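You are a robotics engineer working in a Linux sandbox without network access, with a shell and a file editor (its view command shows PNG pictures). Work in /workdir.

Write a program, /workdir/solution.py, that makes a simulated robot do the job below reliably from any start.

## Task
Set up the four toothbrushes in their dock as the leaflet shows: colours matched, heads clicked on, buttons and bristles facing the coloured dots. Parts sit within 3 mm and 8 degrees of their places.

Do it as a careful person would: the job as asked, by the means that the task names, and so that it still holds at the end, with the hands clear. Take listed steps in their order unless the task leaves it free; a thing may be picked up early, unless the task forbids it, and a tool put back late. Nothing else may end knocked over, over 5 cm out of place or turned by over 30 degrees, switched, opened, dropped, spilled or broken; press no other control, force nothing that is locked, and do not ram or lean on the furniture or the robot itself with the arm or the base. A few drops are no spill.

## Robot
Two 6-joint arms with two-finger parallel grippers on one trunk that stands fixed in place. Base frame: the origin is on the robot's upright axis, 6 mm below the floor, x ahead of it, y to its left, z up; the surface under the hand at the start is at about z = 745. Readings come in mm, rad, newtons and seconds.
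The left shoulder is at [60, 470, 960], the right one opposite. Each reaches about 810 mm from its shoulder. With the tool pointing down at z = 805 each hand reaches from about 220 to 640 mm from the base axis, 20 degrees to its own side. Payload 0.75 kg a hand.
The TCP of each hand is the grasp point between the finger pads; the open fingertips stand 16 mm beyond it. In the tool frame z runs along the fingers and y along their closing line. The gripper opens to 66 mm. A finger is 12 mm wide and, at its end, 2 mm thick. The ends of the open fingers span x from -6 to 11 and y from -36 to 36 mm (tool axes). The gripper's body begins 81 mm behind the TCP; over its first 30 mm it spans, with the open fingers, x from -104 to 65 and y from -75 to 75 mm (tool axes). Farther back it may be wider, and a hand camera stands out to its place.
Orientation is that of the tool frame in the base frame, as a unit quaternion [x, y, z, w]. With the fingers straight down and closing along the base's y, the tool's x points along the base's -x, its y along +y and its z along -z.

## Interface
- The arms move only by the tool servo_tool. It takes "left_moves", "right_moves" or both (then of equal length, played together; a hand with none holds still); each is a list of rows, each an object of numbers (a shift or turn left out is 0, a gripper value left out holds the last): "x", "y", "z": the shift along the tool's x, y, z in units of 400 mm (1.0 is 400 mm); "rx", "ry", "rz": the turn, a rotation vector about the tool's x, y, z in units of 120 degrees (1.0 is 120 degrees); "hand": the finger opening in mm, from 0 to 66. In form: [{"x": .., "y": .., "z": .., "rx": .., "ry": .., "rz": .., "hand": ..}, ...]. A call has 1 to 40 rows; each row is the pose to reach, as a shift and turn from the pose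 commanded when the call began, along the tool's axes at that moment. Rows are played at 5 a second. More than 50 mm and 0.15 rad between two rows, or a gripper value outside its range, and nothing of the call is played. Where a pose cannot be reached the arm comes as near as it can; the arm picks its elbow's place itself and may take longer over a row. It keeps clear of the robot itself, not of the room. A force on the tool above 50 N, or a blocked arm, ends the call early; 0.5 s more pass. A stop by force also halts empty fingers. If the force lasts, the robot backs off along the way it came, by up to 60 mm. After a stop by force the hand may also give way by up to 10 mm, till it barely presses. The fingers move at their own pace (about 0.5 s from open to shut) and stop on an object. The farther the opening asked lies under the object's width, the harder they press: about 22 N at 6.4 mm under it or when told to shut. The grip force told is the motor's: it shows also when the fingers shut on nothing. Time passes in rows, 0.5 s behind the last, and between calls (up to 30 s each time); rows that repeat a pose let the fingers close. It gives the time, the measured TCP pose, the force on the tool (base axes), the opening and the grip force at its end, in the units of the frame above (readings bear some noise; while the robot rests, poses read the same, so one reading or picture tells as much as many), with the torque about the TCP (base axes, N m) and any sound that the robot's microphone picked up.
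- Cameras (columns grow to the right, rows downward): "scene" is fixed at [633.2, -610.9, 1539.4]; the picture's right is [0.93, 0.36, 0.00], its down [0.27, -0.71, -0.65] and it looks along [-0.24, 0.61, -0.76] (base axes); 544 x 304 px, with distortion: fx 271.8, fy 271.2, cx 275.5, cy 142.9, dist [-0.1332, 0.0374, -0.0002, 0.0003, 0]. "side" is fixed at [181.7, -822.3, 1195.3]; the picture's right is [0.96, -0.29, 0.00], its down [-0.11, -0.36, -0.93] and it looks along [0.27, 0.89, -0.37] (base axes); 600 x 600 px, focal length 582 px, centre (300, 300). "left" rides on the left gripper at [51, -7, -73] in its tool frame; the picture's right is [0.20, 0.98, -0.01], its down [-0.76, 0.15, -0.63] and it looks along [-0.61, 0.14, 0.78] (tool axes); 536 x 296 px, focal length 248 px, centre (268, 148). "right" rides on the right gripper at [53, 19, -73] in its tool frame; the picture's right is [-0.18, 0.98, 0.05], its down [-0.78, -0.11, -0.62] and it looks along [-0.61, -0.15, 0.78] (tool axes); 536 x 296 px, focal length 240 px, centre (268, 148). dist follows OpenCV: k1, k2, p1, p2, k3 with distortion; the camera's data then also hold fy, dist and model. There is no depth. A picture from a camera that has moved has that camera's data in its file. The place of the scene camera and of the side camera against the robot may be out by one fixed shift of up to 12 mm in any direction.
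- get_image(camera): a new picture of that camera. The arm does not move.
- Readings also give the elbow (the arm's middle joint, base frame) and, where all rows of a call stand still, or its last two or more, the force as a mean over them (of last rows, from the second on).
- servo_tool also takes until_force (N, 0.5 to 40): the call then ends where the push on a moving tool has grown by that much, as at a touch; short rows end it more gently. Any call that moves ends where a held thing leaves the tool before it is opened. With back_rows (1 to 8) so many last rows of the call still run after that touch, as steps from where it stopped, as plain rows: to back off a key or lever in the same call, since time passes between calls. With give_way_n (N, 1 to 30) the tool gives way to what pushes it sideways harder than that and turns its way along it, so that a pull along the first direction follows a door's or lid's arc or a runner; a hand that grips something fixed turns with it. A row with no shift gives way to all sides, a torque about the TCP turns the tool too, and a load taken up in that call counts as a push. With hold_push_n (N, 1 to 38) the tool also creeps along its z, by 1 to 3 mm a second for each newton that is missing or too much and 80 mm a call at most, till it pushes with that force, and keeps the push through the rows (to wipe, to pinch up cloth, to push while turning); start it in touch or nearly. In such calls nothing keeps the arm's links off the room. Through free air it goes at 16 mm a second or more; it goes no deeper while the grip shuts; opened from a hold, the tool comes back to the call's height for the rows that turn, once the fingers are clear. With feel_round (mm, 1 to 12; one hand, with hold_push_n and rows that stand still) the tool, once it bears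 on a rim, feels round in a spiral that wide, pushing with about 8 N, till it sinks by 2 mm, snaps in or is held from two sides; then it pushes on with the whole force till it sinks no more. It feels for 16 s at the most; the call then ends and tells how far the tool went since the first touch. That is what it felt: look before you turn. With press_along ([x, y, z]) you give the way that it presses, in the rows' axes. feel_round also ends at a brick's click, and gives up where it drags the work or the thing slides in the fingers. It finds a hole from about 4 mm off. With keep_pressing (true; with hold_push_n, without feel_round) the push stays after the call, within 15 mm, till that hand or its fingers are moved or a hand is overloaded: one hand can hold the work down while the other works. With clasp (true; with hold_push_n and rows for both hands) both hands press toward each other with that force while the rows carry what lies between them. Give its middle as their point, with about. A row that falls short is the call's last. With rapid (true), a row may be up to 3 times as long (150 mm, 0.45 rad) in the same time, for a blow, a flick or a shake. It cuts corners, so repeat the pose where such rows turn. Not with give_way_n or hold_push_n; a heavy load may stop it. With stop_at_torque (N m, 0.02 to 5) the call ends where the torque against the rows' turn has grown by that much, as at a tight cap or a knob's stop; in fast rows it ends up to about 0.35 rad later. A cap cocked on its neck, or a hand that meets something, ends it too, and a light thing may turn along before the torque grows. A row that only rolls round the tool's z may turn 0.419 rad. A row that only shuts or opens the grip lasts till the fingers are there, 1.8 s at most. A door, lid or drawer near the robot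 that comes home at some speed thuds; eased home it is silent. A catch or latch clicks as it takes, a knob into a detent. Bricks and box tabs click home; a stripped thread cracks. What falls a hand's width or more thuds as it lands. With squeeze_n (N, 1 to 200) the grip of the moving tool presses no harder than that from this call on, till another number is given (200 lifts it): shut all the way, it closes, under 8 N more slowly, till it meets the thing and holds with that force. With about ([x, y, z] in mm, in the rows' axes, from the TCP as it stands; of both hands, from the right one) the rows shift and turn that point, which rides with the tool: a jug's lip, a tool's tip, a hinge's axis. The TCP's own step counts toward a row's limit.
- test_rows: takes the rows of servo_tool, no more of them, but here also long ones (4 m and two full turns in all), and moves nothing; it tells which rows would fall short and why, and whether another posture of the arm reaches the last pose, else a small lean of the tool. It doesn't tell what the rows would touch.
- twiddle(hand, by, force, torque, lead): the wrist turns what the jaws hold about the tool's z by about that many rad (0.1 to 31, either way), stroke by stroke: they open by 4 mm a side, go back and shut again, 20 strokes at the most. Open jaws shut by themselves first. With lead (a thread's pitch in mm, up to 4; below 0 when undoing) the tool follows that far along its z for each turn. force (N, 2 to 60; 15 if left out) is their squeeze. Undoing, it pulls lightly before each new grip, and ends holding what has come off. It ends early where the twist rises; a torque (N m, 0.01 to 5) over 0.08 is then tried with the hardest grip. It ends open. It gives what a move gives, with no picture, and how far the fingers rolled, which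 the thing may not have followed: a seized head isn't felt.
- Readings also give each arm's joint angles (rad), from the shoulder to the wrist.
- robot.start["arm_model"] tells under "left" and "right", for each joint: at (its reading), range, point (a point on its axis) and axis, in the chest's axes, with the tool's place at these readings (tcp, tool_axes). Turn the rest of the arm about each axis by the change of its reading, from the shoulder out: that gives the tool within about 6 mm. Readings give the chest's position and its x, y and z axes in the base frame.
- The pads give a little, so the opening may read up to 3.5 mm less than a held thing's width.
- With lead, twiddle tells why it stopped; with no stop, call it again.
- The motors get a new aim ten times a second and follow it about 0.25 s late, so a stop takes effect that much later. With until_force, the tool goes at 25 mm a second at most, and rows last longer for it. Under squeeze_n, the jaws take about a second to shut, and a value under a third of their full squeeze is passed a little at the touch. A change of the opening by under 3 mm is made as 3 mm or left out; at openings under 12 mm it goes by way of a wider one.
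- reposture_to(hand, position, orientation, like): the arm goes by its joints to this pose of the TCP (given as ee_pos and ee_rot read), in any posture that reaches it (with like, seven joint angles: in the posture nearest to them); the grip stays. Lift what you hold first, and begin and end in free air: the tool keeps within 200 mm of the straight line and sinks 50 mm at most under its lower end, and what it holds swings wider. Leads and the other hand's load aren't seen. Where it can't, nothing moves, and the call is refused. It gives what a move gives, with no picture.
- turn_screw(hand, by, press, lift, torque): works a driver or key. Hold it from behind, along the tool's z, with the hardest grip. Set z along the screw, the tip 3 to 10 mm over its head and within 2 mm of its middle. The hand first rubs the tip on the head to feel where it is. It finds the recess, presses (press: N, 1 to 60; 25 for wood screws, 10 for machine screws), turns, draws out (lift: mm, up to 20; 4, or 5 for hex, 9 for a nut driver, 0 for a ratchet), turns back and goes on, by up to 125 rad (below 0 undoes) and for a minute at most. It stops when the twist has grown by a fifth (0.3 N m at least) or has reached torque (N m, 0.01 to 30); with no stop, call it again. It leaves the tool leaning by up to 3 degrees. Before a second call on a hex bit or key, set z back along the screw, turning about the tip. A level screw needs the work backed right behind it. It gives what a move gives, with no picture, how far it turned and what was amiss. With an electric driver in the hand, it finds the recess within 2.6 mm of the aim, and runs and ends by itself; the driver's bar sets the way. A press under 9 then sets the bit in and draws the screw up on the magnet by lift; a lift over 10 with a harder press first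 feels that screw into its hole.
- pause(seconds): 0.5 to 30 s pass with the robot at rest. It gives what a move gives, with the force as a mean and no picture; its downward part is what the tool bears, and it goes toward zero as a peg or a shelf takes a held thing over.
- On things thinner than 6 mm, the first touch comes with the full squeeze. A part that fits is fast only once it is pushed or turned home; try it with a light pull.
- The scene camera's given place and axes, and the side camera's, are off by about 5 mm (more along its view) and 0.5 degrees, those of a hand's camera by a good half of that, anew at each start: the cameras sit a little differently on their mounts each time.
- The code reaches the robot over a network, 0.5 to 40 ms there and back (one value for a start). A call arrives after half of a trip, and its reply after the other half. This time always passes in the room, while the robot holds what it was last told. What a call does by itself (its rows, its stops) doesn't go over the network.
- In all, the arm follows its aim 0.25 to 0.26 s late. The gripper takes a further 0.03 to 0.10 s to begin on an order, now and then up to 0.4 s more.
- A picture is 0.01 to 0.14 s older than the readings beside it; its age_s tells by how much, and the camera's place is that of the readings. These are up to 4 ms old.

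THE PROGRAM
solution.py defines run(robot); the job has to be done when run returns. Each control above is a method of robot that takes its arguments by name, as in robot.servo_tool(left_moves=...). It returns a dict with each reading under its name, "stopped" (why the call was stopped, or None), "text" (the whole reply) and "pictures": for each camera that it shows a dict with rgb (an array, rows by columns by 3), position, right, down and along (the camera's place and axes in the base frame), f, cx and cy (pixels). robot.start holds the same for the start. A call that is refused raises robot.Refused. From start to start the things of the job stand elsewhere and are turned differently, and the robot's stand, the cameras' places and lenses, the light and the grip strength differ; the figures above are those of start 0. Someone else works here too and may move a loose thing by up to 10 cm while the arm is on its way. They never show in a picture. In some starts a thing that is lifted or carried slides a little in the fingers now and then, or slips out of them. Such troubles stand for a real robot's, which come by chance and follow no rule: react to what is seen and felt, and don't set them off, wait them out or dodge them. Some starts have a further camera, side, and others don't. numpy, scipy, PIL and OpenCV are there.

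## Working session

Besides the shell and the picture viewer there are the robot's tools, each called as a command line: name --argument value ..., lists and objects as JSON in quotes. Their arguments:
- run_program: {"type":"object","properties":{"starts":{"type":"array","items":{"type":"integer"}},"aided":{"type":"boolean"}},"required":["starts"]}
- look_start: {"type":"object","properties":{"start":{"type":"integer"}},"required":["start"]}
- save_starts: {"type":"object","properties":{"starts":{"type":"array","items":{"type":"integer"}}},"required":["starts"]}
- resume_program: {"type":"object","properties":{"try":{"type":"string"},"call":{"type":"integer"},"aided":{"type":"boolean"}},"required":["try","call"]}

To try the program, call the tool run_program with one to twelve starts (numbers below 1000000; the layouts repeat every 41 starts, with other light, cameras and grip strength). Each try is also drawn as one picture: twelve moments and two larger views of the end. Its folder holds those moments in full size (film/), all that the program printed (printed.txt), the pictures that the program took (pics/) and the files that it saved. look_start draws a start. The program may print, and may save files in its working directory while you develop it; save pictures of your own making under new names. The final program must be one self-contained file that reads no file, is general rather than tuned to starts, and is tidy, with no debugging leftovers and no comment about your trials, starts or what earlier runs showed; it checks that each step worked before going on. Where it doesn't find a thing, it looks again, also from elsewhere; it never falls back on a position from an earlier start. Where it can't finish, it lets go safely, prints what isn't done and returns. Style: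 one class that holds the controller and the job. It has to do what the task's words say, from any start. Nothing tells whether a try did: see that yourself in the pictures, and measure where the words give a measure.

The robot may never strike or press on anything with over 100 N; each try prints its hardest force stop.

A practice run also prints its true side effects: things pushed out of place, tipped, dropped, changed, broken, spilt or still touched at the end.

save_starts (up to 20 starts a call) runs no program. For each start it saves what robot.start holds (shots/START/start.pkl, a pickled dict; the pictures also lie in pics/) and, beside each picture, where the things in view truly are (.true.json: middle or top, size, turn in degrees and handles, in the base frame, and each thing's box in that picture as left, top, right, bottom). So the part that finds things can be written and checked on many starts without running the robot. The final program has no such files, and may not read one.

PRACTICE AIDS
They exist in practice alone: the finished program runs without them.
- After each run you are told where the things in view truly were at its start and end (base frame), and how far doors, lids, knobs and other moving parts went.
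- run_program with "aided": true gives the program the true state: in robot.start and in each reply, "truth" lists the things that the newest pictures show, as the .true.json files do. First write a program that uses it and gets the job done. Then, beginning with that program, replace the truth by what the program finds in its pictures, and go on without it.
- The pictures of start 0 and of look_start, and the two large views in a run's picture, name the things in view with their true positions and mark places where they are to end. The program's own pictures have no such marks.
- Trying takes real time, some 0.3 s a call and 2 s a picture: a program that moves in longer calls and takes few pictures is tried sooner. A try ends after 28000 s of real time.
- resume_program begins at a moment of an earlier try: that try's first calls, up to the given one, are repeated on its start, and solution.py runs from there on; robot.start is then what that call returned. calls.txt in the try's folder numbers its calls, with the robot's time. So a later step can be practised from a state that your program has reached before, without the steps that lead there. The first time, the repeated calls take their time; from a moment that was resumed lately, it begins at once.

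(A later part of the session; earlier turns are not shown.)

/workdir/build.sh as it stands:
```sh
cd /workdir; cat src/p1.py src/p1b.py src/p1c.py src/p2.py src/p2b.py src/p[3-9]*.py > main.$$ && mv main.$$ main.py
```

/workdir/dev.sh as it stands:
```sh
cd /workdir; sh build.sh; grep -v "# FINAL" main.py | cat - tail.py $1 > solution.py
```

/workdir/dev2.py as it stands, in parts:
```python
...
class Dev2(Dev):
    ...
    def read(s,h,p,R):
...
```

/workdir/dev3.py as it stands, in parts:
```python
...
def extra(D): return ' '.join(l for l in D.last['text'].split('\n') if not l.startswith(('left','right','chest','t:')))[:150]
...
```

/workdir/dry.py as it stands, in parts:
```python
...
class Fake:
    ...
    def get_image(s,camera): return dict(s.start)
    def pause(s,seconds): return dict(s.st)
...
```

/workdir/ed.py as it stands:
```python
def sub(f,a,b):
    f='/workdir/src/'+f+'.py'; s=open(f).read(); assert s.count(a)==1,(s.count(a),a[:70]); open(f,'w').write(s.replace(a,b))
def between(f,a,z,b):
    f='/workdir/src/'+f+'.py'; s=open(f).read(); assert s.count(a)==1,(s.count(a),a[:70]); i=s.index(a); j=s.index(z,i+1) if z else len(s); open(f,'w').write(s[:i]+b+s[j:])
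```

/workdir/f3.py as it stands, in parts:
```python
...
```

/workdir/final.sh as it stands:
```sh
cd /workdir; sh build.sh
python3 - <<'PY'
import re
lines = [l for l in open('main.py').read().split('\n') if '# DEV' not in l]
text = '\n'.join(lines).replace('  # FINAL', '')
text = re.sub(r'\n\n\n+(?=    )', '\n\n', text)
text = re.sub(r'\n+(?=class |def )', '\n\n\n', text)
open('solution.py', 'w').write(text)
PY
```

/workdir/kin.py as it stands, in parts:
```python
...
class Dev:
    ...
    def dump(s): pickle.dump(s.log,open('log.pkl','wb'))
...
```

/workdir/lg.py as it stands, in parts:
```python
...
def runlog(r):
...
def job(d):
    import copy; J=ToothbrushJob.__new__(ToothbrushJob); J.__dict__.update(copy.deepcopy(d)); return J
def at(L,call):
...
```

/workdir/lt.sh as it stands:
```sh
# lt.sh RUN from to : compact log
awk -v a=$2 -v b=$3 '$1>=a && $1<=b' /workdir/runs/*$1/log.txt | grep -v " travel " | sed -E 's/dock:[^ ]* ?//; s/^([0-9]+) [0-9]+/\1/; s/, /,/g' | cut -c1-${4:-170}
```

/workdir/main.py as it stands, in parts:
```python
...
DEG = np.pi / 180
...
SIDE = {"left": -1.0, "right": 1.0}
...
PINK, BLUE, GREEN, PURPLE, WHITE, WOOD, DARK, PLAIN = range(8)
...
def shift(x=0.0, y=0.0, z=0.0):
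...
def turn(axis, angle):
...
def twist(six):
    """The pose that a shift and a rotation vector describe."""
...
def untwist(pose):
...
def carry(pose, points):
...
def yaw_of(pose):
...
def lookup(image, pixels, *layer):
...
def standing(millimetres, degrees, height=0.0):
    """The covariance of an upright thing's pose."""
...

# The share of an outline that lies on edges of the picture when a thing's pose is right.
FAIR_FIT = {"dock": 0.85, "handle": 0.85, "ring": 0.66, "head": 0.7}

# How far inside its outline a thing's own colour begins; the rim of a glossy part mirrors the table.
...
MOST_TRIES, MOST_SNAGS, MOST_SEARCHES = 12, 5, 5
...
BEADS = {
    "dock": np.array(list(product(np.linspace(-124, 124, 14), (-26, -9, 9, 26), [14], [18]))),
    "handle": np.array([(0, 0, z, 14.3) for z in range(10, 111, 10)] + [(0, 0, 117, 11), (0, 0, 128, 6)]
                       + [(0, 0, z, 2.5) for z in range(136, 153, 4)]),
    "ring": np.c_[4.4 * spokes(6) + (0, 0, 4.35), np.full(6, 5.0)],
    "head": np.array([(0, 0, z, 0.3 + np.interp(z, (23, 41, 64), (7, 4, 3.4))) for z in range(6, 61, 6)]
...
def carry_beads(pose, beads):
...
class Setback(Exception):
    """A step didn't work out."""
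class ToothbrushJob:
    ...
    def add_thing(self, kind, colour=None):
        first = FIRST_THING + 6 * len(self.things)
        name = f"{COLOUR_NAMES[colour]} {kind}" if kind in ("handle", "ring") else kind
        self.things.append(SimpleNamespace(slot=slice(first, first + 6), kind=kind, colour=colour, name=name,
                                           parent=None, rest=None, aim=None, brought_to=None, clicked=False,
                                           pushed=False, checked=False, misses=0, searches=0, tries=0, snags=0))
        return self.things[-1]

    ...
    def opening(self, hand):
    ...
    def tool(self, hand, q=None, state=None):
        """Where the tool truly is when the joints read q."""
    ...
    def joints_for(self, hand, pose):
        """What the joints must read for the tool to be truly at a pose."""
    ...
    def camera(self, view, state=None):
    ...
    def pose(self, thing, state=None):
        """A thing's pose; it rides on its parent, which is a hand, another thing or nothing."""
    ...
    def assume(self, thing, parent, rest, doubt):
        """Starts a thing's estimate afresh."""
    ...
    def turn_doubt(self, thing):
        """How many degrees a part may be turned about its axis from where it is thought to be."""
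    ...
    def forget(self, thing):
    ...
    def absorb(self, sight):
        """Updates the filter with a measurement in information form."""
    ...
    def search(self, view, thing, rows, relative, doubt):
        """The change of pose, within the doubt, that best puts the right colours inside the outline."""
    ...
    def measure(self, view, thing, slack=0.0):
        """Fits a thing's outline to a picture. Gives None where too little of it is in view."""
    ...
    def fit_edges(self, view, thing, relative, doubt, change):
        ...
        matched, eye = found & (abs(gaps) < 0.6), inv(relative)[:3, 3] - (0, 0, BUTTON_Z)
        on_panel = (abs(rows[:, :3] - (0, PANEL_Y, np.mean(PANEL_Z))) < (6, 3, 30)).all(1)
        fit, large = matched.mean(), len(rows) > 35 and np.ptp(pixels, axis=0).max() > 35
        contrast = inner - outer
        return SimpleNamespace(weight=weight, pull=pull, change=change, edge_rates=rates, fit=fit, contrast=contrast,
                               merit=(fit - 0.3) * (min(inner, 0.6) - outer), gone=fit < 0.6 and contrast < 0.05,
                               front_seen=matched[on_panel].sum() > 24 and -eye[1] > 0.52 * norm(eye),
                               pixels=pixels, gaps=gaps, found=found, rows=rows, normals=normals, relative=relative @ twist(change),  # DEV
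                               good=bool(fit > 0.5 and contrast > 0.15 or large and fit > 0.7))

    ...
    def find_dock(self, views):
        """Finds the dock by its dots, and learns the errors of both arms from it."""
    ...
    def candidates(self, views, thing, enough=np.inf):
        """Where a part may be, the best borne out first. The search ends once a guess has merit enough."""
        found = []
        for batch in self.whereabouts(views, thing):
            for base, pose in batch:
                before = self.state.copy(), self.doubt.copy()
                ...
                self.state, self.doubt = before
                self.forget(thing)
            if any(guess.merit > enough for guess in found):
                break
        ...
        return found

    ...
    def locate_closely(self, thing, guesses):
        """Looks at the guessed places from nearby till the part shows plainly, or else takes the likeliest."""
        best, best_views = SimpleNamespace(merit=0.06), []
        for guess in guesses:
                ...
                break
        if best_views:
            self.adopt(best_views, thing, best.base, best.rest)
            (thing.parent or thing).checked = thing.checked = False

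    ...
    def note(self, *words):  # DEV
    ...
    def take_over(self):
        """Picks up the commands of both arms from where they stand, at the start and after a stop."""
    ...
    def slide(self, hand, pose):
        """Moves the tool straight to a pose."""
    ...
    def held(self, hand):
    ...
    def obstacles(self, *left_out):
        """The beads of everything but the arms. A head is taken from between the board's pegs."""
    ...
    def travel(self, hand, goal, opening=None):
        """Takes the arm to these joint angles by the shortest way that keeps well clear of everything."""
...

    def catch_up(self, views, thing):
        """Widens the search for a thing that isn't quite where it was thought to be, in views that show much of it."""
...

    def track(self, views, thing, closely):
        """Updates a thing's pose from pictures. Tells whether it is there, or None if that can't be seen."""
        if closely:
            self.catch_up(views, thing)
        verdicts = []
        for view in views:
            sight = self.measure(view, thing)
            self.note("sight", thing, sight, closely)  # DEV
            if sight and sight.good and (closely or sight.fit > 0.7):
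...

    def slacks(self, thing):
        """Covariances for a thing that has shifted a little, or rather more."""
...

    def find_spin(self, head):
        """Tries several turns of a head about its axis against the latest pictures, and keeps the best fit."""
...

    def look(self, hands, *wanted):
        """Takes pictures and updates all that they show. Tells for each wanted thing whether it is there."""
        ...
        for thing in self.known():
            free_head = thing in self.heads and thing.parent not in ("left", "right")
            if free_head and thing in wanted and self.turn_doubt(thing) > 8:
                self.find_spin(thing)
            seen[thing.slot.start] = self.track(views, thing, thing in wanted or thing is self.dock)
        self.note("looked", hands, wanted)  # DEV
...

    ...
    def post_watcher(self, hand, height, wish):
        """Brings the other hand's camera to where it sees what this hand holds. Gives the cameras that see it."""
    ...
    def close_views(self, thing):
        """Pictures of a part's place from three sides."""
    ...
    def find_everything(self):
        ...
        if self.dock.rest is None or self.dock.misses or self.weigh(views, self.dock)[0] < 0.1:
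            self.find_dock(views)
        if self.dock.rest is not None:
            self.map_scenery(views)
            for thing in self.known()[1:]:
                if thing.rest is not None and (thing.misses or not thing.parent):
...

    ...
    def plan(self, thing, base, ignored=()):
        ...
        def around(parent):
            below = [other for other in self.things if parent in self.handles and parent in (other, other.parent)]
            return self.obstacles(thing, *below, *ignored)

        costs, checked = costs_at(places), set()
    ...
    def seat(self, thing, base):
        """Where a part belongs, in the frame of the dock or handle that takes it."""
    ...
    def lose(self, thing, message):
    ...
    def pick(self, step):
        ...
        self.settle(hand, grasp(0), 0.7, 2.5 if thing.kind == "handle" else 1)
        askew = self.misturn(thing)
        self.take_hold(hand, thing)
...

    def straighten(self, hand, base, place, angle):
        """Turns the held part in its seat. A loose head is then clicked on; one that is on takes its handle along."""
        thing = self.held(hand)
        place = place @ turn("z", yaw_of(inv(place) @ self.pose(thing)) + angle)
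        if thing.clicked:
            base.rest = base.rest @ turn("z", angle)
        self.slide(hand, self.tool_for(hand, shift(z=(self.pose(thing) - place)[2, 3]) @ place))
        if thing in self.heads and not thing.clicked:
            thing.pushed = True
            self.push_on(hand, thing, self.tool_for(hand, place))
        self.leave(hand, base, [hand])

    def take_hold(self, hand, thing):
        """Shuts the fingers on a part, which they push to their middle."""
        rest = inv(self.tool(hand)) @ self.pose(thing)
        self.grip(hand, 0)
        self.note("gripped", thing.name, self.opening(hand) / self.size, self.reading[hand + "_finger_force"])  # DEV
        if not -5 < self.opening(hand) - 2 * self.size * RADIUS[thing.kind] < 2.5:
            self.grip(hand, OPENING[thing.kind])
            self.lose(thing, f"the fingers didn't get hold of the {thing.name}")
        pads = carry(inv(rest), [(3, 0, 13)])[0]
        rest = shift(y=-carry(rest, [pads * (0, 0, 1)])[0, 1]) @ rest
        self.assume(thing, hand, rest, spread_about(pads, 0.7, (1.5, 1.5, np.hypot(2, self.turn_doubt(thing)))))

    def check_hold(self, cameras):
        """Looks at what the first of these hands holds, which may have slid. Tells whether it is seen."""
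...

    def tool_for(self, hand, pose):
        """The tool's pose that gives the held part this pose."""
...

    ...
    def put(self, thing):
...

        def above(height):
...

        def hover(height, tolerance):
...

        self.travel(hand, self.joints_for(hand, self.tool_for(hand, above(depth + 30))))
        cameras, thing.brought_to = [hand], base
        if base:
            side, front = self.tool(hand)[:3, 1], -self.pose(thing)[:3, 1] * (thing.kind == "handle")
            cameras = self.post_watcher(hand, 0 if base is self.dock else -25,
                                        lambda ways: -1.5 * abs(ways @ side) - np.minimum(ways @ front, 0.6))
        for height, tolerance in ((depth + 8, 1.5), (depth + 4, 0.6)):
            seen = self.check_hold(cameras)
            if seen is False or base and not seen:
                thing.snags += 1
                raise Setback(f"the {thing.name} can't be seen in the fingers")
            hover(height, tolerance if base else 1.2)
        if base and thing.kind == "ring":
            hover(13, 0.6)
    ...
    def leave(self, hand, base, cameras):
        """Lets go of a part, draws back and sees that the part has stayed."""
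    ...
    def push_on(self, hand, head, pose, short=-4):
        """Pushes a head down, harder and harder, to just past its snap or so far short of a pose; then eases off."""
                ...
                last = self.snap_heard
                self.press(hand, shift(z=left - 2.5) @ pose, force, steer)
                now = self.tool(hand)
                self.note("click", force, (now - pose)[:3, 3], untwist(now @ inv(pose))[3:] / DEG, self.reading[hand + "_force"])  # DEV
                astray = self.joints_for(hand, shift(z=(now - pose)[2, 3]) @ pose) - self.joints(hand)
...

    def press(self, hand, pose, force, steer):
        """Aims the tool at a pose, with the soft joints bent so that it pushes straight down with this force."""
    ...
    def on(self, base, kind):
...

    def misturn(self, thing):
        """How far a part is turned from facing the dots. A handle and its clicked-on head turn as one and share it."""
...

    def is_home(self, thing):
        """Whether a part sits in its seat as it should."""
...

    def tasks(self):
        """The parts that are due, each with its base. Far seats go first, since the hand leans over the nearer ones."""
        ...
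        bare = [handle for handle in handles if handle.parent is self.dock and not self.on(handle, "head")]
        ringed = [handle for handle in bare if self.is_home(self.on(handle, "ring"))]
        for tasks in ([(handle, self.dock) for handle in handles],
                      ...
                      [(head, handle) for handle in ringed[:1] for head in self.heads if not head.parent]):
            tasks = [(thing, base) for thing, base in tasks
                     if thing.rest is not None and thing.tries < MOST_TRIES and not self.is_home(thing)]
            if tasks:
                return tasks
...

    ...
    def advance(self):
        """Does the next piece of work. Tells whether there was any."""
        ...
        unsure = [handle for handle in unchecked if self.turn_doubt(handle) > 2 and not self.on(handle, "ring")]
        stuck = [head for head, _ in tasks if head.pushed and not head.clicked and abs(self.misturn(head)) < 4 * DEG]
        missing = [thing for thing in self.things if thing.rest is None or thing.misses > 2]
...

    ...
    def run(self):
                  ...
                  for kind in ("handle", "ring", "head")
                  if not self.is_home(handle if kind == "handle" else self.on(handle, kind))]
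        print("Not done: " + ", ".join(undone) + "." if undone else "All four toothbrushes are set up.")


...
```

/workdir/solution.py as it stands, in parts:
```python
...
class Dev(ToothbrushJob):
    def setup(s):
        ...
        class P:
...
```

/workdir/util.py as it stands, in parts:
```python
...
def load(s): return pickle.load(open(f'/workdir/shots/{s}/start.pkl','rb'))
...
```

```bash
cd /workdir && cat > t3.py <<'EOF'
from ed import *
sub('p1b', '''# The share of an outline that lies on edges of the picture when a thing's pose is right.
FAIR_FIT = {"dock": 0.85, "handle": 0.85, "ring": 0.66, "head": 0.7}
''', '''# The share of an outline that lies on edges of the picture when a thing's pose is right: as a rule, and at least.
FAIR_FIT = {"dock": 0.85, "handle": 0.85, "ring": 0.66, "head": 0.7}
LEAST_FIT = {"fingers": 0.5, "dock": 0.5, "handle": 0.58, "ring": 0.5, "head": 0.5}
''')
sub('p2', 'good=bool(fit > 0.5 and contrast > 0.15 or', 'good=bool(fit > LEAST_FIT[thing.kind] and contrast > 0.15 or')
between('p4', '    def catch_up(self, views, thing):', '    def track(self', '''    def catch_up(self, view, thing):
        """Widens the search for a thing that isn't quite where it was thought to be. Tells whether that helped."""
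        sight = self.measure(view, thing)
        fit = max(sight.fit, 0.5) if sight else 0.5
        for slack in self.slacks(thing) if fit < FAIR_FIT[thing.kind] else ():
            wider = self.measure(view, thing, slack)
            if wider and wider.good and wider.fit > fit + 0.1:
                moved = abs(wider.edge_rates @ (wider.change - (sight.change if sight else 0)))
                if np.percentile(moved, 90) > 1.5:
                    self.note("slack", thing.name, view.hand, round(fit, 2), round(wider.fit, 2), wider.change)  # DEV
                    self.doubt[thing.slot, thing.slot] += slack
                    self.absorb(wider)
                    self.doubt[thing.slot, thing.slot] += 0.01 * slack
                    return True
        return False

''')
sub('p4', '''        if closely:
            self.catch_up(views, thing)
''', '''        if closely:
            sizes = [len(sight.edge_rates) if sight else 0 for sight in (self.measure(view, thing) for view in views)]
            for view, size in zip(views, sizes):
                if size >= max(max(sizes) / 2, 100 * (thing is self.dock)) and self.catch_up(view, thing):
                    self.catch_up(view, thing)
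''')
between('p5', '    def check_hold(self, cameras):', '    def tool_for(', '''    def check_hold(self, cameras, base=None):
        """Looks at what the first of these hands holds, and at its base. Tells whether the part is seen."""
        thing = self.held(cameras[0])
        if self.opening(cameras[0]) < 3:
            self.lose(thing, f"the {thing.name} has slipped out of the fingers")
        self.doubt[thing.slot, thing.slot] += 0.01 * self.slacks(thing)[0]
        seen, *base_seen = self.look(cameras, *filter(None, (thing, base)))
        if not all(base_seen):
            thing.aim, base.misses = None, 3
            raise Setback(f"the {base.name} isn't where it was")
        return seen

''')
sub('p5', '            seen = self.check_hold(cameras)\n', '            seen = self.check_hold(cameras, base)\n')
sub('p4', '''            self.find_dock(views)
''', '''            self.find_dock(views)
        else:
            self.track(views, self.dock, True)
''')
between('p2b', '        best, best_views = SimpleNamespace(merit=0.06), []', '            self.forget(thing)\n            for found', '''        best, best_views, scenery = SimpleNamespace(merit=0.06), [], self.scenery
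        shapes = [carry_beads(self.pose(guess.base) @ guess.rest, self.size * BEADS[thing.kind]) for guess in guesses]
        for i, guess in enumerate(guesses):
            self.assume(thing, guess.base, guess.rest, standing(2, 10))
            self.scenery = np.vstack([scenery, *shapes[:i], *shapes[i + 1:]])
            views = self.close_views(thing)
            self.scenery = scenery
''')
EOF
python3 t3.py; grep -n "screens\|self.scenery" src/*.py | cut -c1-170
```

```text
src/p2.py:20:        self.scenery = self.board = np.zeros((0, 4))
src/p2b.py:165:        best, best_views, scenery = SimpleNamespace(merit=0.06), [], self.scenery
src/p2b.py:169:            self.scenery = np.vstack([scenery, *shapes[:i], *shapes[i + 1:]])
src/p2b.py:171:            self.scenery = scenery
src/p3.py:139:        return np.vstack([stand, self.scenery, board, *things])
src/p4.py:92:        screens = np.vstack([self.scenery, self.arm_beads(OTHER[hand], other_q)])
src/p4.py:98:            if not hidden.any() and bead_gaps(np.c_[np.linspace(point, eyes[i], 20), np.zeros(20)][None], screens) > 0:
src/p4.py:177:        self.scenery = np.vstack([carry_beads(leaflet @ turn("x", 54 * DEG), sheet), *posts])
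```

```bash
cd /workdir && cat > t4.py <<'EOF'
from ed import *
sub('p2', '''        self.scenery = self.board = np.zeros((0, 4))
''', '''        self.scenery = self.board = np.zeros((0, 4))
        self.maybes = []  # the beads of all places where a part that is being looked for may be
''')
between('p2b', '        best, best_views, scenery =', '            self.forget(thing)\n            for found', '''        best, best_views = SimpleNamespace(merit=0.06), []
        self.maybes = [carry_beads(self.pose(guess.base) @ guess.rest, self.size * BEADS[thing.kind])
                       for guess in guesses]
        for guess in guesses:
            self.assume(thing, guess.base, guess.rest, standing(2, 10))
            views = self.close_views(thing)
''')
sub('p2b', '''        if best_views:
''', '''        self.maybes = []
        if best_views:
''')
sub('p3', 'np.vstack([stand, self.scenery, board, *things])', 'np.vstack([stand, self.scenery, board, *things, *self.maybes])')
EOF
python3 t4.py; sed -i 's/J.__dict__.update(copy.deepcopy(d)); return J/J.maybes=[]; J.album=[]; J.__dict__.update(copy.deepcopy(d)); return J/' lg.py
cat > rs.py <<'EOF'
# rs.py RUN CALL extra.py : solution.py that resumes from a saved plan state; extra.py defines go(J)
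import sys,pickle,base64,os,zlib
from main import *
S=pickle.load(open(f'runs/{sys.argv[1]}/log.pkl','rb'))[2][int(sys.argv[2])]
S={k:v for k,v in S.items() if k not in ('reading','truth','seen_truth')}
open('tmp/extra.py','w').write(f'''
import base64, zlib
def run(robot):
    J = Dev(robot); J.setup(); S = pickle.loads(zlib.decompress(base64.b64decode({base64.b64encode(zlib.compress(pickle.dumps(S)))!r})))
    for a, b in zip(J.things, S['things']): b.__dict__.update({{k: v for k, v in a.__dict__.items() if k not in b.__dict__}})
    J.__dict__.update(S); J.reading = robot.pause(seconds=0.5)
    try: go(J)
    except SystemExit: pass
    except Exception: print(traceback.format_exc()[-500:])
    pickle.dump((J.looks, J.steps, J.saves, J.moves), open('log.pkl', 'wb'))
'''+open(sys.argv[3]).read())
os.system('sh dev.sh tmp/extra.py')
EOF
cat > x3.py <<'EOF'
def exp(s, hand, base, place, angle):
    head = s.held(hand); P = s.pose(head); P = shift(*P[:3, 3]) @ turn('z', yaw_of(P)); xy = P[:2, 3]
    def tr(tag):
        T = s.robot.get_image(camera=hand)['truth']
        print(tag, [(t['name'][-6:], t['centre'][2], t['yaw'], t.get('tilt')) for t in T if norm(np.array(t['centre'][:2]) - xy) < 20 and 'ring' not in t['name']], s.reading[hand + '_force'], round((s.pose(head) - place)[2, 3], 1))
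    def to(a, z=0): return s.tool_for(hand, shift(z=z) @ P @ turn('z', a * DEG))
    print('angle', angle / DEG); tr('grip')
    s.slide(hand, to(10)); tr('+10')
    s.slide(hand, to(0)); tr('0')
    for a in (0, 3, 6, 10): s.press(hand, to(a, -1), 3.0, np.zeros(6))
    tr('pressed +10')
    for a in (6, 3, 0): s.press(hand, to(a, -1), 3.0, np.zeros(6))
    tr('pressed 0')
    s.slide(hand, to(0, 3)); tr('up3')
    s.slide(hand, to(10, 3)); tr('up3 +10')
    s.slide(hand, to(10, 8)); tr('up8')
    s.slide(hand, to(0, 8)); tr('up8 0')
    s.slide(hand, to(0, 13)); tr('up13')
    raise SystemExit
def go(J):
    Dev.straighten = exp; J.advance()
EOF
sh build.sh; python3 rs.py 028_start6513 701 x3.py
```

```text
(no output)
```

resume_program --try "028_start6513" --call 701 --aided true

```text
start 6513: the program ran to its end; ended at 1596 s after 38 calls; force stops 0; side effects: tb head is still touched; picture: runs/029_start6513/film.png
truly, at the start (base frame, mm): toothbrush dock middle [503.0, 77.0, 751.0], turned 34.0 degrees; pink toothbrush handle middle [475.0, 252.0, 817.0], turned -52.0 degrees; pink marker ring middle [363.0, -60.0, 740.0], turned 143.0 degrees; blue toothbrush handle middle [580.0, 249.0, 817.0], turned -163.0 degrees; blue marker ring middle [571.0, -31.0, 740.0], turned 43.0 degrees; green toothbrush handle middle [545.0, 512.0, 817.0], turned -67.0 degrees; green marker ring middle [316.0, -105.0, 740.0], turned -15.0 degrees; purple toothbrush handle middle [308.0, 296.0, 817.0], turned -117.0 degrees; purple marker ring middle [603.0, -90.0, 740.0], turned 75.0 degrees; brush head middle [462.0, -84.0, 783.0], turned -104.0 degrees; brush head middle [454.0, -122.0, 783.0], turned -80.0 degrees; brush head middle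 [458.0, -177.0, 783.0], turned -84.0 degrees; brush head middle [478.0, -244.0, 783.0], turned -71.0 degrees; brush head holder middle [473.0, -167.0, 747.0], turned -93.0 degrees
truly, at the end (base frame, mm): toothbrush dock middle [503.0, 77.0, 751.0], turned 34.0 degrees; pink toothbrush handle middle [410.0, 27.0, 837.0], turned 36.0 degrees; pink marker ring middle [409.0, 27.0, 893.0], turned -178.0 degrees; blue toothbrush handle middle [470.0, 64.0, 828.0], turned 34.0 degrees; blue marker ring middle [470.0, 63.0, 884.0], turned 40.0 degrees; green toothbrush handle middle [528.0, 103.0, 828.0], turned 32.0 degrees; green marker ring middle [528.0, 103.0, 884.0], turned -22.0 degrees; purple toothbrush handle middle [585.0, 144.0, 828.0], turned 33.0 degrees; purple marker ring middle [585.0, 143.0, 884.0], turned -84.0 degrees; brush head middle [410.0, 25.0, 943.0], turned 10.0 degrees; brush head middle [471.0, 62.0, 928.0], turned 34.0 degrees; brush head middle [530.0, 101.0, 928.0], turned 35.0 degrees; brush head middle [587.0, 142.0, 928.0], turned 35.0 degrees; brush head holder middle [474.0, -167.0, 747.0], turned -93.0 degrees; leaflet middle [781.0, -165.0, 858.0], turned -85.0 degrees
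angle 23.496246099635947
grip [('handle', 828.0, 34.0, 0), ('h head', 934.0, 10.0, 1)] [2.2, -2.4, 0.3] 5.9
+10 [('handle', 828.0, 43.0, 0), ('h head', 934.0, 20.0, 0)] [6.7, -6.7, -0.9] 5.9
0 [('handle', 828.0, 34.0, 0), ('h head', 934.0, 10.0, 1)] [-5.5, 6.1, -0.3] 6.0
pressed +10 [('handle', 828.0, 40.0, 0), ('h head', 934.0, 20.0, 0)] [6.2, -5.7, 3.9] 5.8
pressed 0 [('handle', 828.0, 36.0, 0), ('h head', 934.0, 10.0, 0)] [-5.4, 6.3, 2.0] 5.8
up3 [('handle', 833.0, 36.0, 0), ('h head', 938.0, 10.0, 0)] [-3.5, 4.0, -4.2] 10.5
up3 +10 [('handle', 828.0, 46.0, 0), ('h head', 934.0, 20.0, 1)] [4.8, -4.1, -2.2] 5.6
up8 [('handle', 830.0, 46.0, 0), ('h head', 935.0, 20.0, 1)] [0.6, -0.2, -4.8] 7.3
up8 0 [('handle', 834.0, 36.0, 1), ('h head', 940.0, 10.0, 0)] [-3.6, 4.6, -3.6] 11.8
up13 [('handle', 837.0, 36.0, 1), ('h head', 943.0, 10.0, 1)] [-2.1, 0.8, -5.1] 14.9
```

```bash
cd /workdir; cat > j1.py <<'EOF'
from lg import *
import multiprocessing as mp, re
def work(r):
    L=runlog(r); out=[]; rng=np.random.default_rng(1)
    for l in open(L[0]+'/log.txt'):
        w=l.split(); m=re.search(r'\| dock:\S* head:\[[^\]]*\]y(-?\d+)t',l)
        if w[2]!='looked' or len(w[3])!=2 or not m: continue
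        c=int(w[0]); X=[at(L,c-1),at(L,c)]; V=[x[1] for x in X]; J=X[1][0]; t=J.held(V[0].hand)
        if not t or t.kind!='head': continue
        err=int(m[1]); off=rng.uniform(-3,3); rest=t.rest; H=[]
        J.doubt[t.slot,t.slot]+=.01*J.slacks(t)[0]+standing(0,3)
        for a in np.arange(-36,37,6)+off:
            t.rest=rest@turn('z',(a-err)*DEG); row=[]
            for v in V:
                s=J.measure(v,t)
                if not s: row.append([0]*8); continue
                b=s.rows[:,2]>60; ok=s.found&(abs(s.gaps)<.6); bl=s.rows[:,9]==BLUE
                i,o=(lookup(v.layers,s.pixels+k*s.normals,BLUE)[bl].sum()/255 for k in (-1.2,2.5))
                row.append([a+s.change[5]/DEG,s.fit,s.contrast,b.sum(),ok[b].sum(),bl.sum(),i,o])
            H.append(row)
        e=carry(inv(J.pose(t.parent)@rest),[J.camera(V[1])[:3,3]])[0]-(0,0,68)
        out.append((r,c,err,off,np.array(H,float),e))
    return out
R=[r.split('/')[-1] for r in sorted(glob.glob('runs/02[568]_*'))]
with mp.Pool(2) as p: O=sum(p.map(work,R,1),[])
pickle.dump(O,open('tmp/j1.pkl','wb'))
EOF
time timeout 575 python3 j1.py
cat > j2.py <<'EOF'
import pickle,numpy as np
O=pickle.load(open('tmp/j1.pkl','rb')); print(len(O))
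n=np.array([o[4][6,:,3] for o in O]); print('brush rows own/watcher',np.percentile(n,(5,10,25,50,75),axis=0).T, 'both<15',(n.max(1)<15).mean())
S={'fit':lambda H:H[...,1],'fit+c':lambda H:H[...,1]+.15*H[...,2],'count':lambda H:H[...,4]-.6*H[...,3],'count+col':lambda H:H[...,4]-.6*H[...,3]+H[...,6]-H[...,7]-.3*H[...,5],
'ratio':lambda H:(H[...,4]+3)/(H[...,3]+6),'ratio+col':lambda H:(H[...,4]+3)/(H[...,3]+6)+.5*(H[...,6]-H[...,7]+1)/(H[...,5]+4)}
for k,f in S.items():
    for nm,sel in (('all',n[:,1]>=0),('watcher sees',n[:,1]>=30)):
        E=np.array([abs((np.arange(-36,37,6)+o[3])[f(o[4]).sum(1).argmax()]) for o in O])[sel]
        print(k,nm,len(E),'>7',(E>7).mean().round(3),'>12',(E>12).mean().round(3),end=' | ')
    print()
EOF
python3 j2.py
```

```text
184
brush rows own/watcher [[21.45 30.   40.75 55.   80.  ]
 [ 0.    0.    0.   38.   56.  ]] both<15 0.0
fit all 184 >7 0.418 >12 0.13 | fit watcher sees 107 >7 0.393 >12 0.084 | 
fit+c all 184 >7 0.402 >12 0.13 | fit+c watcher sees 107 >7 0.346 >12 0.065 | 
count all 184 >7 0.402 >12 0.13 | count watcher sees 107 >7 0.439 >12 0.103 | 
count+col all 184 >7 0.418 >12 0.141 | count+col watcher sees 107 >7 0.43 >12 0.103 | 
ratio all 184 >7 0.359 >12 0.147 | ratio watcher sees 107 >7 0.346 >12 0.121 | 
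ratio+col all 184 >7 0.38 >12 0.136 | ratio+col watcher sees 107 >7 0.346 >12 0.103 | 
real	2m3.390s
user	3m3.716s
sys	0m2.436s
```

```bash
cd /workdir && cat >> j2.py <<'EOF'
print()
np.set_printoptions(precision=2,suppress=True,linewidth=200)
for k in ('fit','ratio','ratio+col'):
    f=S[k]
    for j,nm,sel in ((0,'own',n[:,0]>=0),(1,'watch',n[:,1]>=30)):
        D=np.array([f(o[4])[:,j]-f(o[4])[6,j] for o in O])[sel]; print(k,nm,'med',np.median(D,0)[::2],'p90',np.percentile(D,90,0)[::2])
for o in O:
    if abs(o[2])>8: print(o[:3],o[5].round(),o[4][::2,0,1],o[4][::2,0,2],o[4][::2,1,1],o[4][6,:,3])
EOF
python3 j2.py | tail -12; python3 f3.py 028_start6513 held 672 683 684
```

```text
ratio all 184 >7 0.359 >12 0.147 | ratio watcher sees 107 >7 0.346 >12 0.121 | 
ratio+col all 184 >7 0.38 >12 0.136 | ratio+col watcher sees 107 >7 0.346 >12 0.103 | 

fit own med [-0.14 -0.12 -0.02  0.   -0.01 -0.1  -0.14] p90 [-0.05 -0.02  0.01  0.    0.03  0.   -0.05]
fit watch med [-0.17 -0.1  -0.01  0.   -0.02 -0.11 -0.14] p90 [-0.04 -0.01  0.03  0.    0.03 -0.01 -0.02]
ratio own med [-0.28 -0.23 -0.03  0.   -0.01 -0.22 -0.27] p90 [-0.14 -0.04  0.03  0.    0.04 -0.   -0.11]
ratio watch med [-0.26 -0.15 -0.01  0.   -0.02 -0.18 -0.24] p90 [-0.07 -0.    0.04  0.    0.03 -0.01 -0.05]
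ratio+col own med [-0.48 -0.36 -0.03  0.   -0.02 -0.34 -0.45] p90 [-0.21 -0.03  0.03  0.    0.05 -0.03 -0.2 ]
ratio+col watch med [-0.4  -0.23 -0.01  0.   -0.03 -0.26 -0.4 ] p90 [-0.06  0.02  0.06  0.    0.04  0.05 -0.04]
('025_start108', 460, 24) [277.  94. -55.] [0.7  0.67 0.8  0.82 0.81 0.64 0.66] [ 0.04 -0.02  0.78  0.82  0.84  0.09  0.02] [1. 1. 1. 1. 1. 1. 1.] [86.  0.]
('028_start6513', 680, 24) [-156.   80.  -73.] [0.7  0.68 0.86 0.85 0.88 0.7  0.76] [ 0.23  0.46  0.64  0.97  0.97 -0.05 -0.01] [0.93 0.89 0.89 0.89 0.93 0.89 0.89] [46.  0.]
('028_start6513', 684, 24) [-156.   78.  -51.] [0.8  0.72 0.83 0.85 0.85 0.71 0.66] [0.26 0.41 0.81 0.96 0.96 0.07 0.01] [0.66 0.87 0.85 0.86 0.79 0.73 0.78] [43. 32.]
672 True False False 0.9 0.95 115 [ 0.1   0.58  0.1   0.56  0.37 -0.26] frontal 0.86 101
683 True False False 0.75 -0.17 109 [-0.17 -0.42 -0.14 -0.54  0.07  0.71] frontal 0.86 101
684 True False False 0.79 0.48 95 [-0.51  0.2   0.34 -0.23 -0.28 -0.36] frontal -0.41 179
```

View /workdir/tmp/a.png

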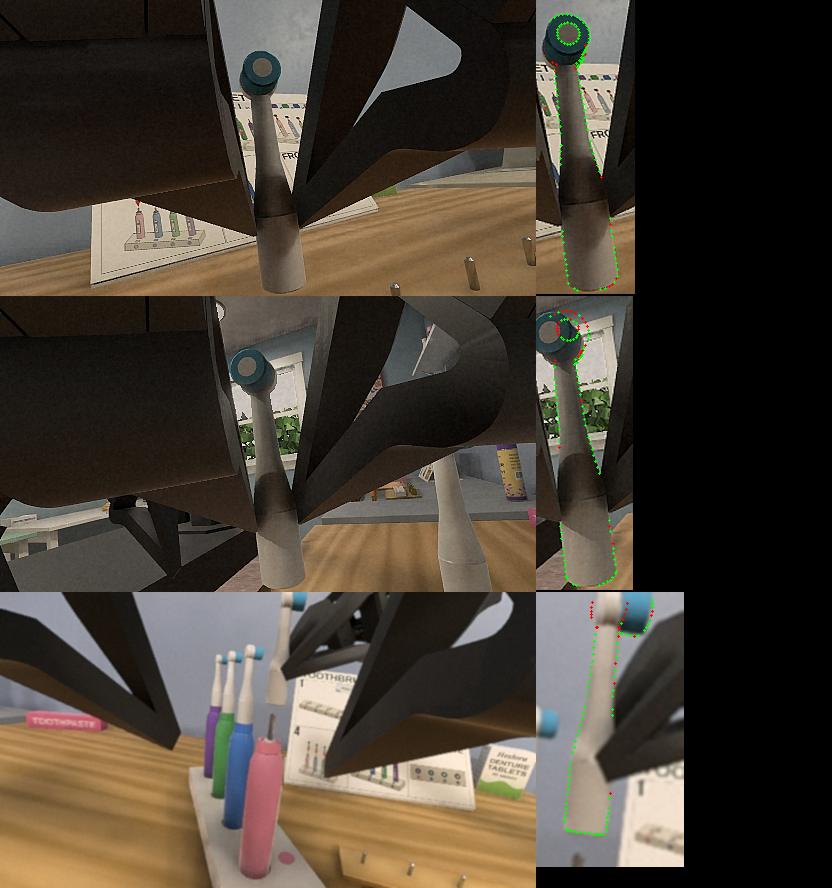

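```bash
cd /workdir && cat > j3.py <<'EOF'
import pickle,numpy as np
O=pickle.load(open('tmp/j1.pkl','rb')); n=np.array([o[4][6,:,3] for o in O])
S={'fit':lambda H:H[...,1],'fit+.1c':lambda H:H[...,1]+.1*H[...,2],'fit+.2c':lambda H:H[...,1]+.2*H[...,2],'ratio+col':lambda H:.5*((H[...,4]+3)/(H[...,3]+6)+.5*(H[...,6]-H[...,7]+1)/(H[...,5]+4))}
for k,f in S.items():
  for margin in (.03,.06,.1):
    out=[]
    for sel in (n[:,1]>=0,n[:,1]>=45):
      for P in ((6,),(3,9),(2,10)):
        E=[]
        for o,ok in zip(O,sel):
          for p in P if ok else ():
            H=o[4]; sc=f(H).sum(1); I=np.arange(p%2,13,2); I=I[abs(I-p)<=6]; i=I[(sc[I]-margin*(I!=p)-.001*abs(I-p)*6).argmax()]
            w=H[i,:,3]*(1,.5)+1e-6; E.append(abs(np.average(H[i,:,0],weights=w)))
        E=np.array(E); out.append(f'{(E>8).mean():.3f}/{(E>14).mean():.3f}')
      out.append('|')
    print(k,margin,*out)
print((n[:,1]>=45).sum())
EOF
python3 j3.py
```

```text
fit 0.03 0.016/0.005 0.068/0.024 0.076/0.052 | 0.014/0.000 0.095/0.014 0.047/0.014 |
fit 0.06 0.011/0.005 0.117/0.052 0.114/0.082 | 0.000/0.000 0.135/0.027 0.081/0.041 |
fit 0.1 0.011/0.005 0.220/0.109 0.217/0.166 | 0.000/0.000 0.203/0.061 0.162/0.088 |
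fit+.1c 0.03 0.016/0.011 0.062/0.024 0.062/0.035 | 0.000/0.000 0.074/0.007 0.047/0.014 |
fit+.1c 0.06 0.005/0.005 0.101/0.035 0.101/0.060 | 0.000/0.000 0.115/0.014 0.081/0.027 |
fit+.1c 0.1 0.005/0.005 0.163/0.062 0.158/0.106 | 0.000/0.000 0.189/0.027 0.128/0.054 |
fit+.2c 0.03 0.011/0.011 0.068/0.022 0.065/0.038 | 0.000/0.000 0.081/0.007 0.047/0.007 |
fit+.2c 0.06 0.011/0.011 0.095/0.030 0.082/0.049 | 0.000/0.000 0.108/0.014 0.074/0.020 |
fit+.2c 0.1 0.005/0.005 0.152/0.062 0.130/0.087 | 0.000/0.000 0.169/0.034 0.122/0.054 |
ratio+col 0.03 0.016/0.005 0.046/0.008 0.052/0.022 | 0.027/0.000 0.074/0.000 0.068/0.007 |
ratio+col 0.06 0.011/0.005 0.062/0.022 0.076/0.041 | 0.014/0.000 0.095/0.014 0.108/0.034 |
ratio+col 0.1 0.005/0.005 0.117/0.038 0.109/0.071 | 0.000/0.000 0.162/0.041 0.135/0.054 |
74
```

```bash
cd /workdir && cat > t5.py <<'EOF'
from ed import *
between('p4', '    def find_spin(self, head):', '    def look(self', '''    def find_spin(self, views, head):
        """Tries several turns of a head about its axis against the pictures, and keeps the best fit."""
        spin, rest, state, fits = head.slot.stop - 1, head.rest, self.state, []
        afresh = self.doubt.copy()
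        afresh[spin] = afresh[:, spin] = 0
        afresh[spin, spin] = (5 * DEG) ** 2
        unturned = self.doubt if self.turn_doubt(head) < 5 else afresh
        for angle in np.arange(-36, 37, 12) * DEG:
            head.rest, self.state, self.doubt = rest @ turn("z", angle), state, afresh if angle else unturned
            self.track(views, head, False)
            fit = sum(sight.fit + 0.2 * sight.contrast for view in views if (sight := self.measure(view, head)))
            fits.append((fit - 0.06 * abs(angle) + 0.03 * (angle == 0), (head.rest, self.state, self.doubt)))
        head.rest, self.state, self.doubt = max(fits, key=lambda found: found[0])[1]
        head.misses = 0
        self.note("spin", len(views), np.round([100 * f[0] for f in fits]), yaw_of(inv(rest @ twist(state[head.slot])) @ head.rest @ twist(self.state[head.slot])) / DEG)  # DEV

''')
sub('p4', '''            free_head = thing in self.heads and thing.parent not in ("left", "right")
            if free_head and thing in wanted and self.turn_doubt(thing) > 8:
                self.find_spin(thing)
''', '''            if thing in wanted and thing in self.heads:
                if thing.parent in hands:
                    self.doubt[thing.slot, thing.slot] += standing(0, 2)
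                    self.find_spin(views, thing)
                elif self.turn_doubt(thing) > 8:
                    self.find_spin(self.album, thing)
''')
sub('p5', '''        self.travel(hand, self.joints_for(hand, self.tool_for(hand, above(depth + 30))))
''', '''        planned = self.tool_for(hand, above(depth + 30))
        self.travel(hand, self.joints_for(hand, planned))
''')
sub('p5', '''            cameras = self.post_watcher(hand, 0 if base is self.dock else -25,
''', '''            cameras = self.post_watcher(hand, {"handle": 0, "ring": -25, "head": -10}[thing.kind],
''')
sub('p5', '''            hover(height, tolerance if base else 1.2)
''', '''            if norm(untwist(inv(planned) @ self.tool_for(hand, above(0)))[3:]) > 14 * DEG:
                raise Setback(f"the {thing.name} has turned in the fingers")
            hover(height, tolerance if base else 1.2)
''')
between('p5', '    def straighten(self, hand, base, place, angle):', '    def take_hold(', '''    def straighten(self, hand, base, place, angle):
        """Turns the held part in its seat. A head that is on takes its handle along.

        A loose head is turned under a light push, so that the handle stays as it is, and is then clicked on.
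        """
        thing = self.held(hand)
        height, yaw = (self.pose(thing) - place)[2, 3], yaw_of(inv(place) @ self.pose(thing))

        def turned(share, up):
            return self.tool_for(hand, shift(z=up) @ place @ turn("z", yaw + share * angle))

        if thing in self.heads and not thing.clicked:
            for share in np.linspace(0, 1, int(abs(angle) / (3 * DEG)) + 2) if abs(angle) > 5 * DEG else ():
                self.press(hand, turned(share, height - 1), 4.5, np.zeros(6))
            self.slide(hand, turned(1, height))
            thing.pushed = True
            self.push_on(hand, thing, turned(1, 0))
        else:
            self.slide(hand, turned(1, height))
            base.rest = base.rest @ turn("z", angle * thing.clicked)
        self.leave(hand, base, [hand])

''')
between('p5', '    def misturn(self, thing):', '    def tasks(self):', '''    def misturns(self, thing):
        """How far a part is turned from facing the dots, and the handle too if it is a head that has clicked on."""
        parts = (thing, thing.parent) if thing.clicked and thing.parent else (thing,)
        return np.array([yaw_of(inv(self.pose(self.dock)) @ self.pose(part)) for part in parts])

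    def is_seated(self, thing):
        if thing is None or thing.parent in (None, *SIDE):
            return False
        off = (self.pose(thing.parent) @ self.seat(thing, thing.parent) - self.pose(thing))[:3, 3]
        return norm(off) < 2.6 and (thing.clicked or thing.kind != "head")

    def is_askew(self, thing):
        """Whether turning a part would make it face the dots better. A whole toothbrush is turned by its head."""
        if thing.kind == "ring" or self.on(thing, "head"):
            return False
        degrees = self.misturns(thing) / DEG
        allowed = 4 if thing.kind == "handle" and not self.on(thing, "ring") else 5.5
        return abs(degrees).max() > allowed and abs(degrees.mean()) > 1.5

    def is_done(self, thing):
        return self.is_seated(thing) and (thing.kind == "ring" or abs(self.misturns(thing)[0]) < 8 * DEG)

''')
sub('p5', 'askew = self.misturn(thing)', 'askew = self.misturns(thing).mean()')
sub('p5', 'if self.is_home(self.on(handle, "ring"))]', 'if self.is_seated(self.on(handle, "ring"))]')
sub('p5', '''            tasks = [(thing, base) for thing, base in tasks
                     if thing.rest is not None and thing.tries < MOST_TRIES and not self.is_home(thing)]
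''', '''            tasks = [(thing, base) for thing, base in tasks if thing.rest is not None and thing.tries < MOST_TRIES
                     and (not self.is_seated(thing) or self.is_askew(thing))]
''')
sub('p5', 'if head.pushed and not head.clicked and abs(self.misturn(head)) < 4 * DEG]', 'if head.pushed and not head.clicked and not self.is_askew(head)]')
sub('p5', 'if not self.is_home(handle if kind', 'if not self.is_done(handle if kind')
sub('p4', '''            return self.obstacles(thing, *below, *ignored)
''', '''            return self.obstacles(thing, self.on(thing, "ring"), *below, *ignored)
''')
EOF
python3 t5.py && sh final.sh && python3 lint.py; grep -n "is_home\|misturn(" src/*.py
cat > x4.py <<'EOF'
def go(J):
    J.take_over = lambda: None if J.calls < 3 else Dev.take_over(J)
    J.calls = 0; J.run()
EOF
python3 rs.py 028_start6513 701 x4.py
```

```text
once ['__init__']
fields never read set()
undefined set()
self attrs undefined set()
```

resume_program --try "028_start6513" --call 701 --aided true

```text
start 6513: the program crashed; ended at 1684 s after 66 calls; force stops 0; side effects: none; picture: runs/030_start6513/film.png
truly, at the start (base frame, mm): toothbrush dock middle [503.0, 77.0, 751.0], turned 34.0 degrees; pink toothbrush handle middle [475.0, 252.0, 817.0], turned -52.0 degrees; pink marker ring middle [363.0, -60.0, 740.0], turned 143.0 degrees; blue toothbrush handle middle [580.0, 249.0, 817.0], turned -163.0 degrees; blue marker ring middle [571.0, -31.0, 740.0], turned 43.0 degrees; green toothbrush handle middle [545.0, 512.0, 817.0], turned -67.0 degrees; green marker ring middle [316.0, -105.0, 740.0], turned -15.0 degrees; purple toothbrush handle middle [308.0, 296.0, 817.0], turned -117.0 degrees; purple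 marker ring middle [603.0, -90.0, 740.0], turned 75.0 degrees; brush head middle [462.0, -84.0, 783.0], turned -104.0 degrees; brush head middle [454.0, -122.0, 783.0], turned -80.0 degrees; brush head middle [458.0, -177.0, 783.0], turned -84.0 degrees; brush head middle [478.0, -244.0, 783.0], turned -71.0 degrees; brush head holder middle [473.0, -167.0, 747.0], turned -93.0 degrees
truly, at the end (base frame, mm): toothbrush dock middle [503.0, 77.0, 751.0], turned 34.0 degrees; pink toothbrush handle middle [411.0, 24.0, 828.0], turned 43.0 degrees; pink marker ring middle [410.0, 24.0, 884.0], turned -170.0 degrees; blue toothbrush handle middle [470.0, 64.0, 828.0], turned 34.0 degrees; blue marker ring middle [470.0, 63.0, 884.0], turned 40.0 degrees; green toothbrush handle middle [528.0, 103.0, 828.0], turned 32.0 degrees; green marker ring middle [528.0, 103.0, 884.0], turned -22.0 degrees; purple toothbrush handle middle [585.0, 144.0, 828.0], turned 33.0 degrees; purple marker ring middle [585.0, 143.0, 884.0], turned -84.0 degrees; brush head middle [412.0, 23.0, 928.0], turned 29.0 degrees; brush head middle [471.0, 62.0, 928.0], turned 34.0 degrees; brush head middle [530.0, 101.0, 928.0], turned 35.0 degrees; brush head middle [587.0, 142.0, 928.0], turned 35.0 degrees
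All four toothbrushes are set up.
Traceback (most recent call last):
  File "solution.py", line 2044, in run
    pickle.dump((J.looks, J.steps, J.saves, J.moves), open('log.pkl', 'wb'))
    ~~~~~~~~~~~^^^^^^^^^^^^^^^^^^^^^^^^^^^^^^^^^^^^^^^^^^^^^^^^^^^^^^^^^^^^^
AttributeError: Can't get local object 'go.<locals>.<lambda>'
```

```bash
cd /workdir && sh lt.sh 030_start6513 0 100 190 | grep -v "ease"
```

```text
0 plan head 1.03 [('L',20,0.0)]
5 looked l head 0.77/0.59/142 | head:[-0.5,-2.2,1.0]y2t0/1
7 spin 2 [131.0,146.0,183.0,187.0,177.0,135.0,144.0] -0.89
7 looked l head 0.78/0.51/136 | head:[-0.5,-2.2,1.0]y0t0/1
12 gripped head 13.52 32.70
23 click 0.00 [0.9,-0.9,5.6] [-0.2,-0.4,-0.3] [2.1,-1.1,5.0]
24 click 3.50 [0.4,-0.6,5.4] [-0.2,-0.1,0.1] [-0.6,1.5,9.7]
25 click 7.00 [0.3,0.5,5.1] [0.1,-0.1,-0.0] [-3.6,4.1,10.6]
26 click 10.50 [0.1,0.4,4.8] [0.2,-0.1,-0.1] [0.3,-1.5,14.4]
27 click 14.00 [0.7,-0.6,3.8] [-0.2,-0.1,0.3] [3.5,-3.4,18.6]
28 reply heard: snap
28 click 17.50 [-0.1,0.1,0.5] [0.0,0.2,-0.2] [2.4,-2.5,16.9]
29 click 17.50 [0.1,0.1,-0.2] [0.1,0.0,0.2] [3.5,-5.4,21.1]
35 looked l head 0.93/0.62/141 | head:[-1.2,-1.7,1.1]y-0t0/0
39 looked r pink handle 0.81/0.88/116F; head 0.87/0.97/154 | pink handle:[-0.1,-1.8,2.3]y-3t0/0 pink ring:[-0.5,-1.2,0.5]t0/0 head:[-1.0,-1.8,0.8]y1t0/0
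39 plan head 1.03 [('L',20,0.0)]
42 looked l head 0.89/0.65/141 | head:[-0.9,-1.7,0.8]y1t0/0
45 spin 4 [288.0,315.0,400.0,406.0,402.0,340.0,281.0] -0.68
45 looked l head 0.80/0.45/120 | head:[-0.9,-1.9,0.8]y0t0/0
51 gripped head 13.24 33.20
55 looked l head 0.91/0.55/141 | head:[-1.0,-2.4,1.1]y-1t0/0
58 looked r pink handle 0.86/0.91/117F; head 0.86/0.98/157 | pink handle:[-0.6,-1.5,2.3]y-2t0/0 pink ring:[0.0,-0.9,0.4]t0/0 head:[-0.8,-2.5,0.7]y-0t0/0
60 looked r blue handle 0.91/0.66/147F; head 0.85/0.91/142 | blue handle:[-0.8,-2.6,2.5]y-1t0/0 blue ring:[-1.0,-1.5,0.8]t0/0 head:[-0.8,-2.1,0.7]y-0t0/0
62 looked r green handle 0.89/0.82/118F; head 0.88/0.88/144 | green handle:[0.2,-2.6,2.4]y-2t0/0 green ring:[-0.5,-2.2,0.6]t0/0 head:[-0.8,-2.1,0.6]y-1t0/0
64 looked r purple handle 0.92/0.96/116F; head 0.82/0.75/144 | purple handle:[-0.1,-3.4,2.2]y-2t0/0 purple ring:[-1.0,-2.0,0.4]t0/0 head:[-1.1,-3.0,0.6]y-1t0/0
```

```bash
cd /workdir && cat > t6.py <<'EOF'
from ed import *
sub('p5', 'self.press(hand, turned(share, height - 1), 4.5, np.zeros(6))', 'self.press(hand, turned(share, height - 1.5), max(thing.borne, 3.5), np.zeros(6))')
sub('p5', '''                self.press(hand, shift(z=left - 2.5) @ pose, force, steer)
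                now = self.tool(hand)
''', '''                self.press(hand, shift(z=left - 2.5) @ pose, force, steer)
                now, head.borne = self.tool(hand), min(force, 10)
''')
sub('p5', 'A loose head is turned under a light push, so that the handle stays as it is, and is then clicked on.', 'A loose head is turned under the push that set it on, which keeps the handle still, and is then clicked on.')
sub('p2', 'pushed=False, checked=False, misses=0, searches=0, tries=0, snags=0))', 'pushed=False, borne=0.0, checked=False, misses=0, searches=0, tries=0,\n                                           snags=0))')
EOF
python3 t6.py; cat > x4.py <<'EOF'
_t = Dev.take_over
def take_over(s):
    if s.calls > 2: _t(s)
Dev.take_over = take_over
def go(J):
    for h in J.heads: h.borne = 7.0
    J.calls = 0; J.run()
EOF
sh build.sh; python3 rs.py 028_start6513 701 x4.py
```

```text
(no output)
```

resume_program --try "028_start6513" --call 701 --aided true

```text
start 6513: the program ran to its end; ended at 1638 s after 50 calls; force stops 0; side effects: none; picture: runs/031_start6513/film.png
truly, at the start (base frame, mm): toothbrush dock middle [503.0, 77.0, 751.0], turned 34.0 degrees; pink toothbrush handle middle [475.0, 252.0, 817.0], turned -52.0 degrees; pink marker ring middle [363.0, -60.0, 740.0], turned 143.0 degrees; blue toothbrush handle middle [580.0, 249.0, 817.0], turned -163.0 degrees; blue marker ring middle [571.0, -31.0, 740.0], turned 43.0 degrees; green toothbrush handle middle [545.0, 512.0, 817.0], turned -67.0 degrees; green marker ring middle [316.0, -105.0, 740.0], turned -15.0 degrees; purple toothbrush handle middle [308.0, 296.0, 817.0], turned -117.0 degrees; purple marker ring middle [603.0, -90.0, 740.0], turned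 75.0 degrees; brush head middle [462.0, -84.0, 783.0], turned -104.0 degrees; brush head middle [454.0, -122.0, 783.0], turned -80.0 degrees; brush head middle [458.0, -177.0, 783.0], turned -84.0 degrees; brush head middle [478.0, -244.0, 783.0], turned -71.0 degrees; brush head holder middle [473.0, -167.0, 747.0], turned -93.0 degrees
truly, at the end (base frame, mm): toothbrush dock middle [503.0, 77.0, 751.0], turned 34.0 degrees; pink toothbrush handle middle [411.0, 24.0, 828.0], turned 35.0 degrees; pink marker ring middle [411.0, 24.0, 884.0], turned -178.0 degrees; blue toothbrush handle middle [470.0, 64.0, 828.0], turned 34.0 degrees; blue marker ring middle [470.0, 63.0, 884.0], turned 40.0 degrees; green toothbrush handle middle [528.0, 103.0, 828.0], turned 32.0 degrees; green marker ring middle [528.0, 103.0, 884.0], turned -22.0 degrees; purple toothbrush handle middle [585.0, 144.0, 828.0], turned 33.0 degrees; purple marker ring middle [585.0, 143.0, 884.0], turned -84.0 degrees; brush head middle [412.0, 23.0, 928.0], turned 33.0 degrees; brush head middle [471.0, 62.0, 928.0], turned 34.0 degrees; brush head middle [530.0, 101.0, 928.0], turned 35.0 degrees; brush head middle [587.0, 142.0, 928.0], turned 35.0 degrees
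All four toothbrushes are set up.
```

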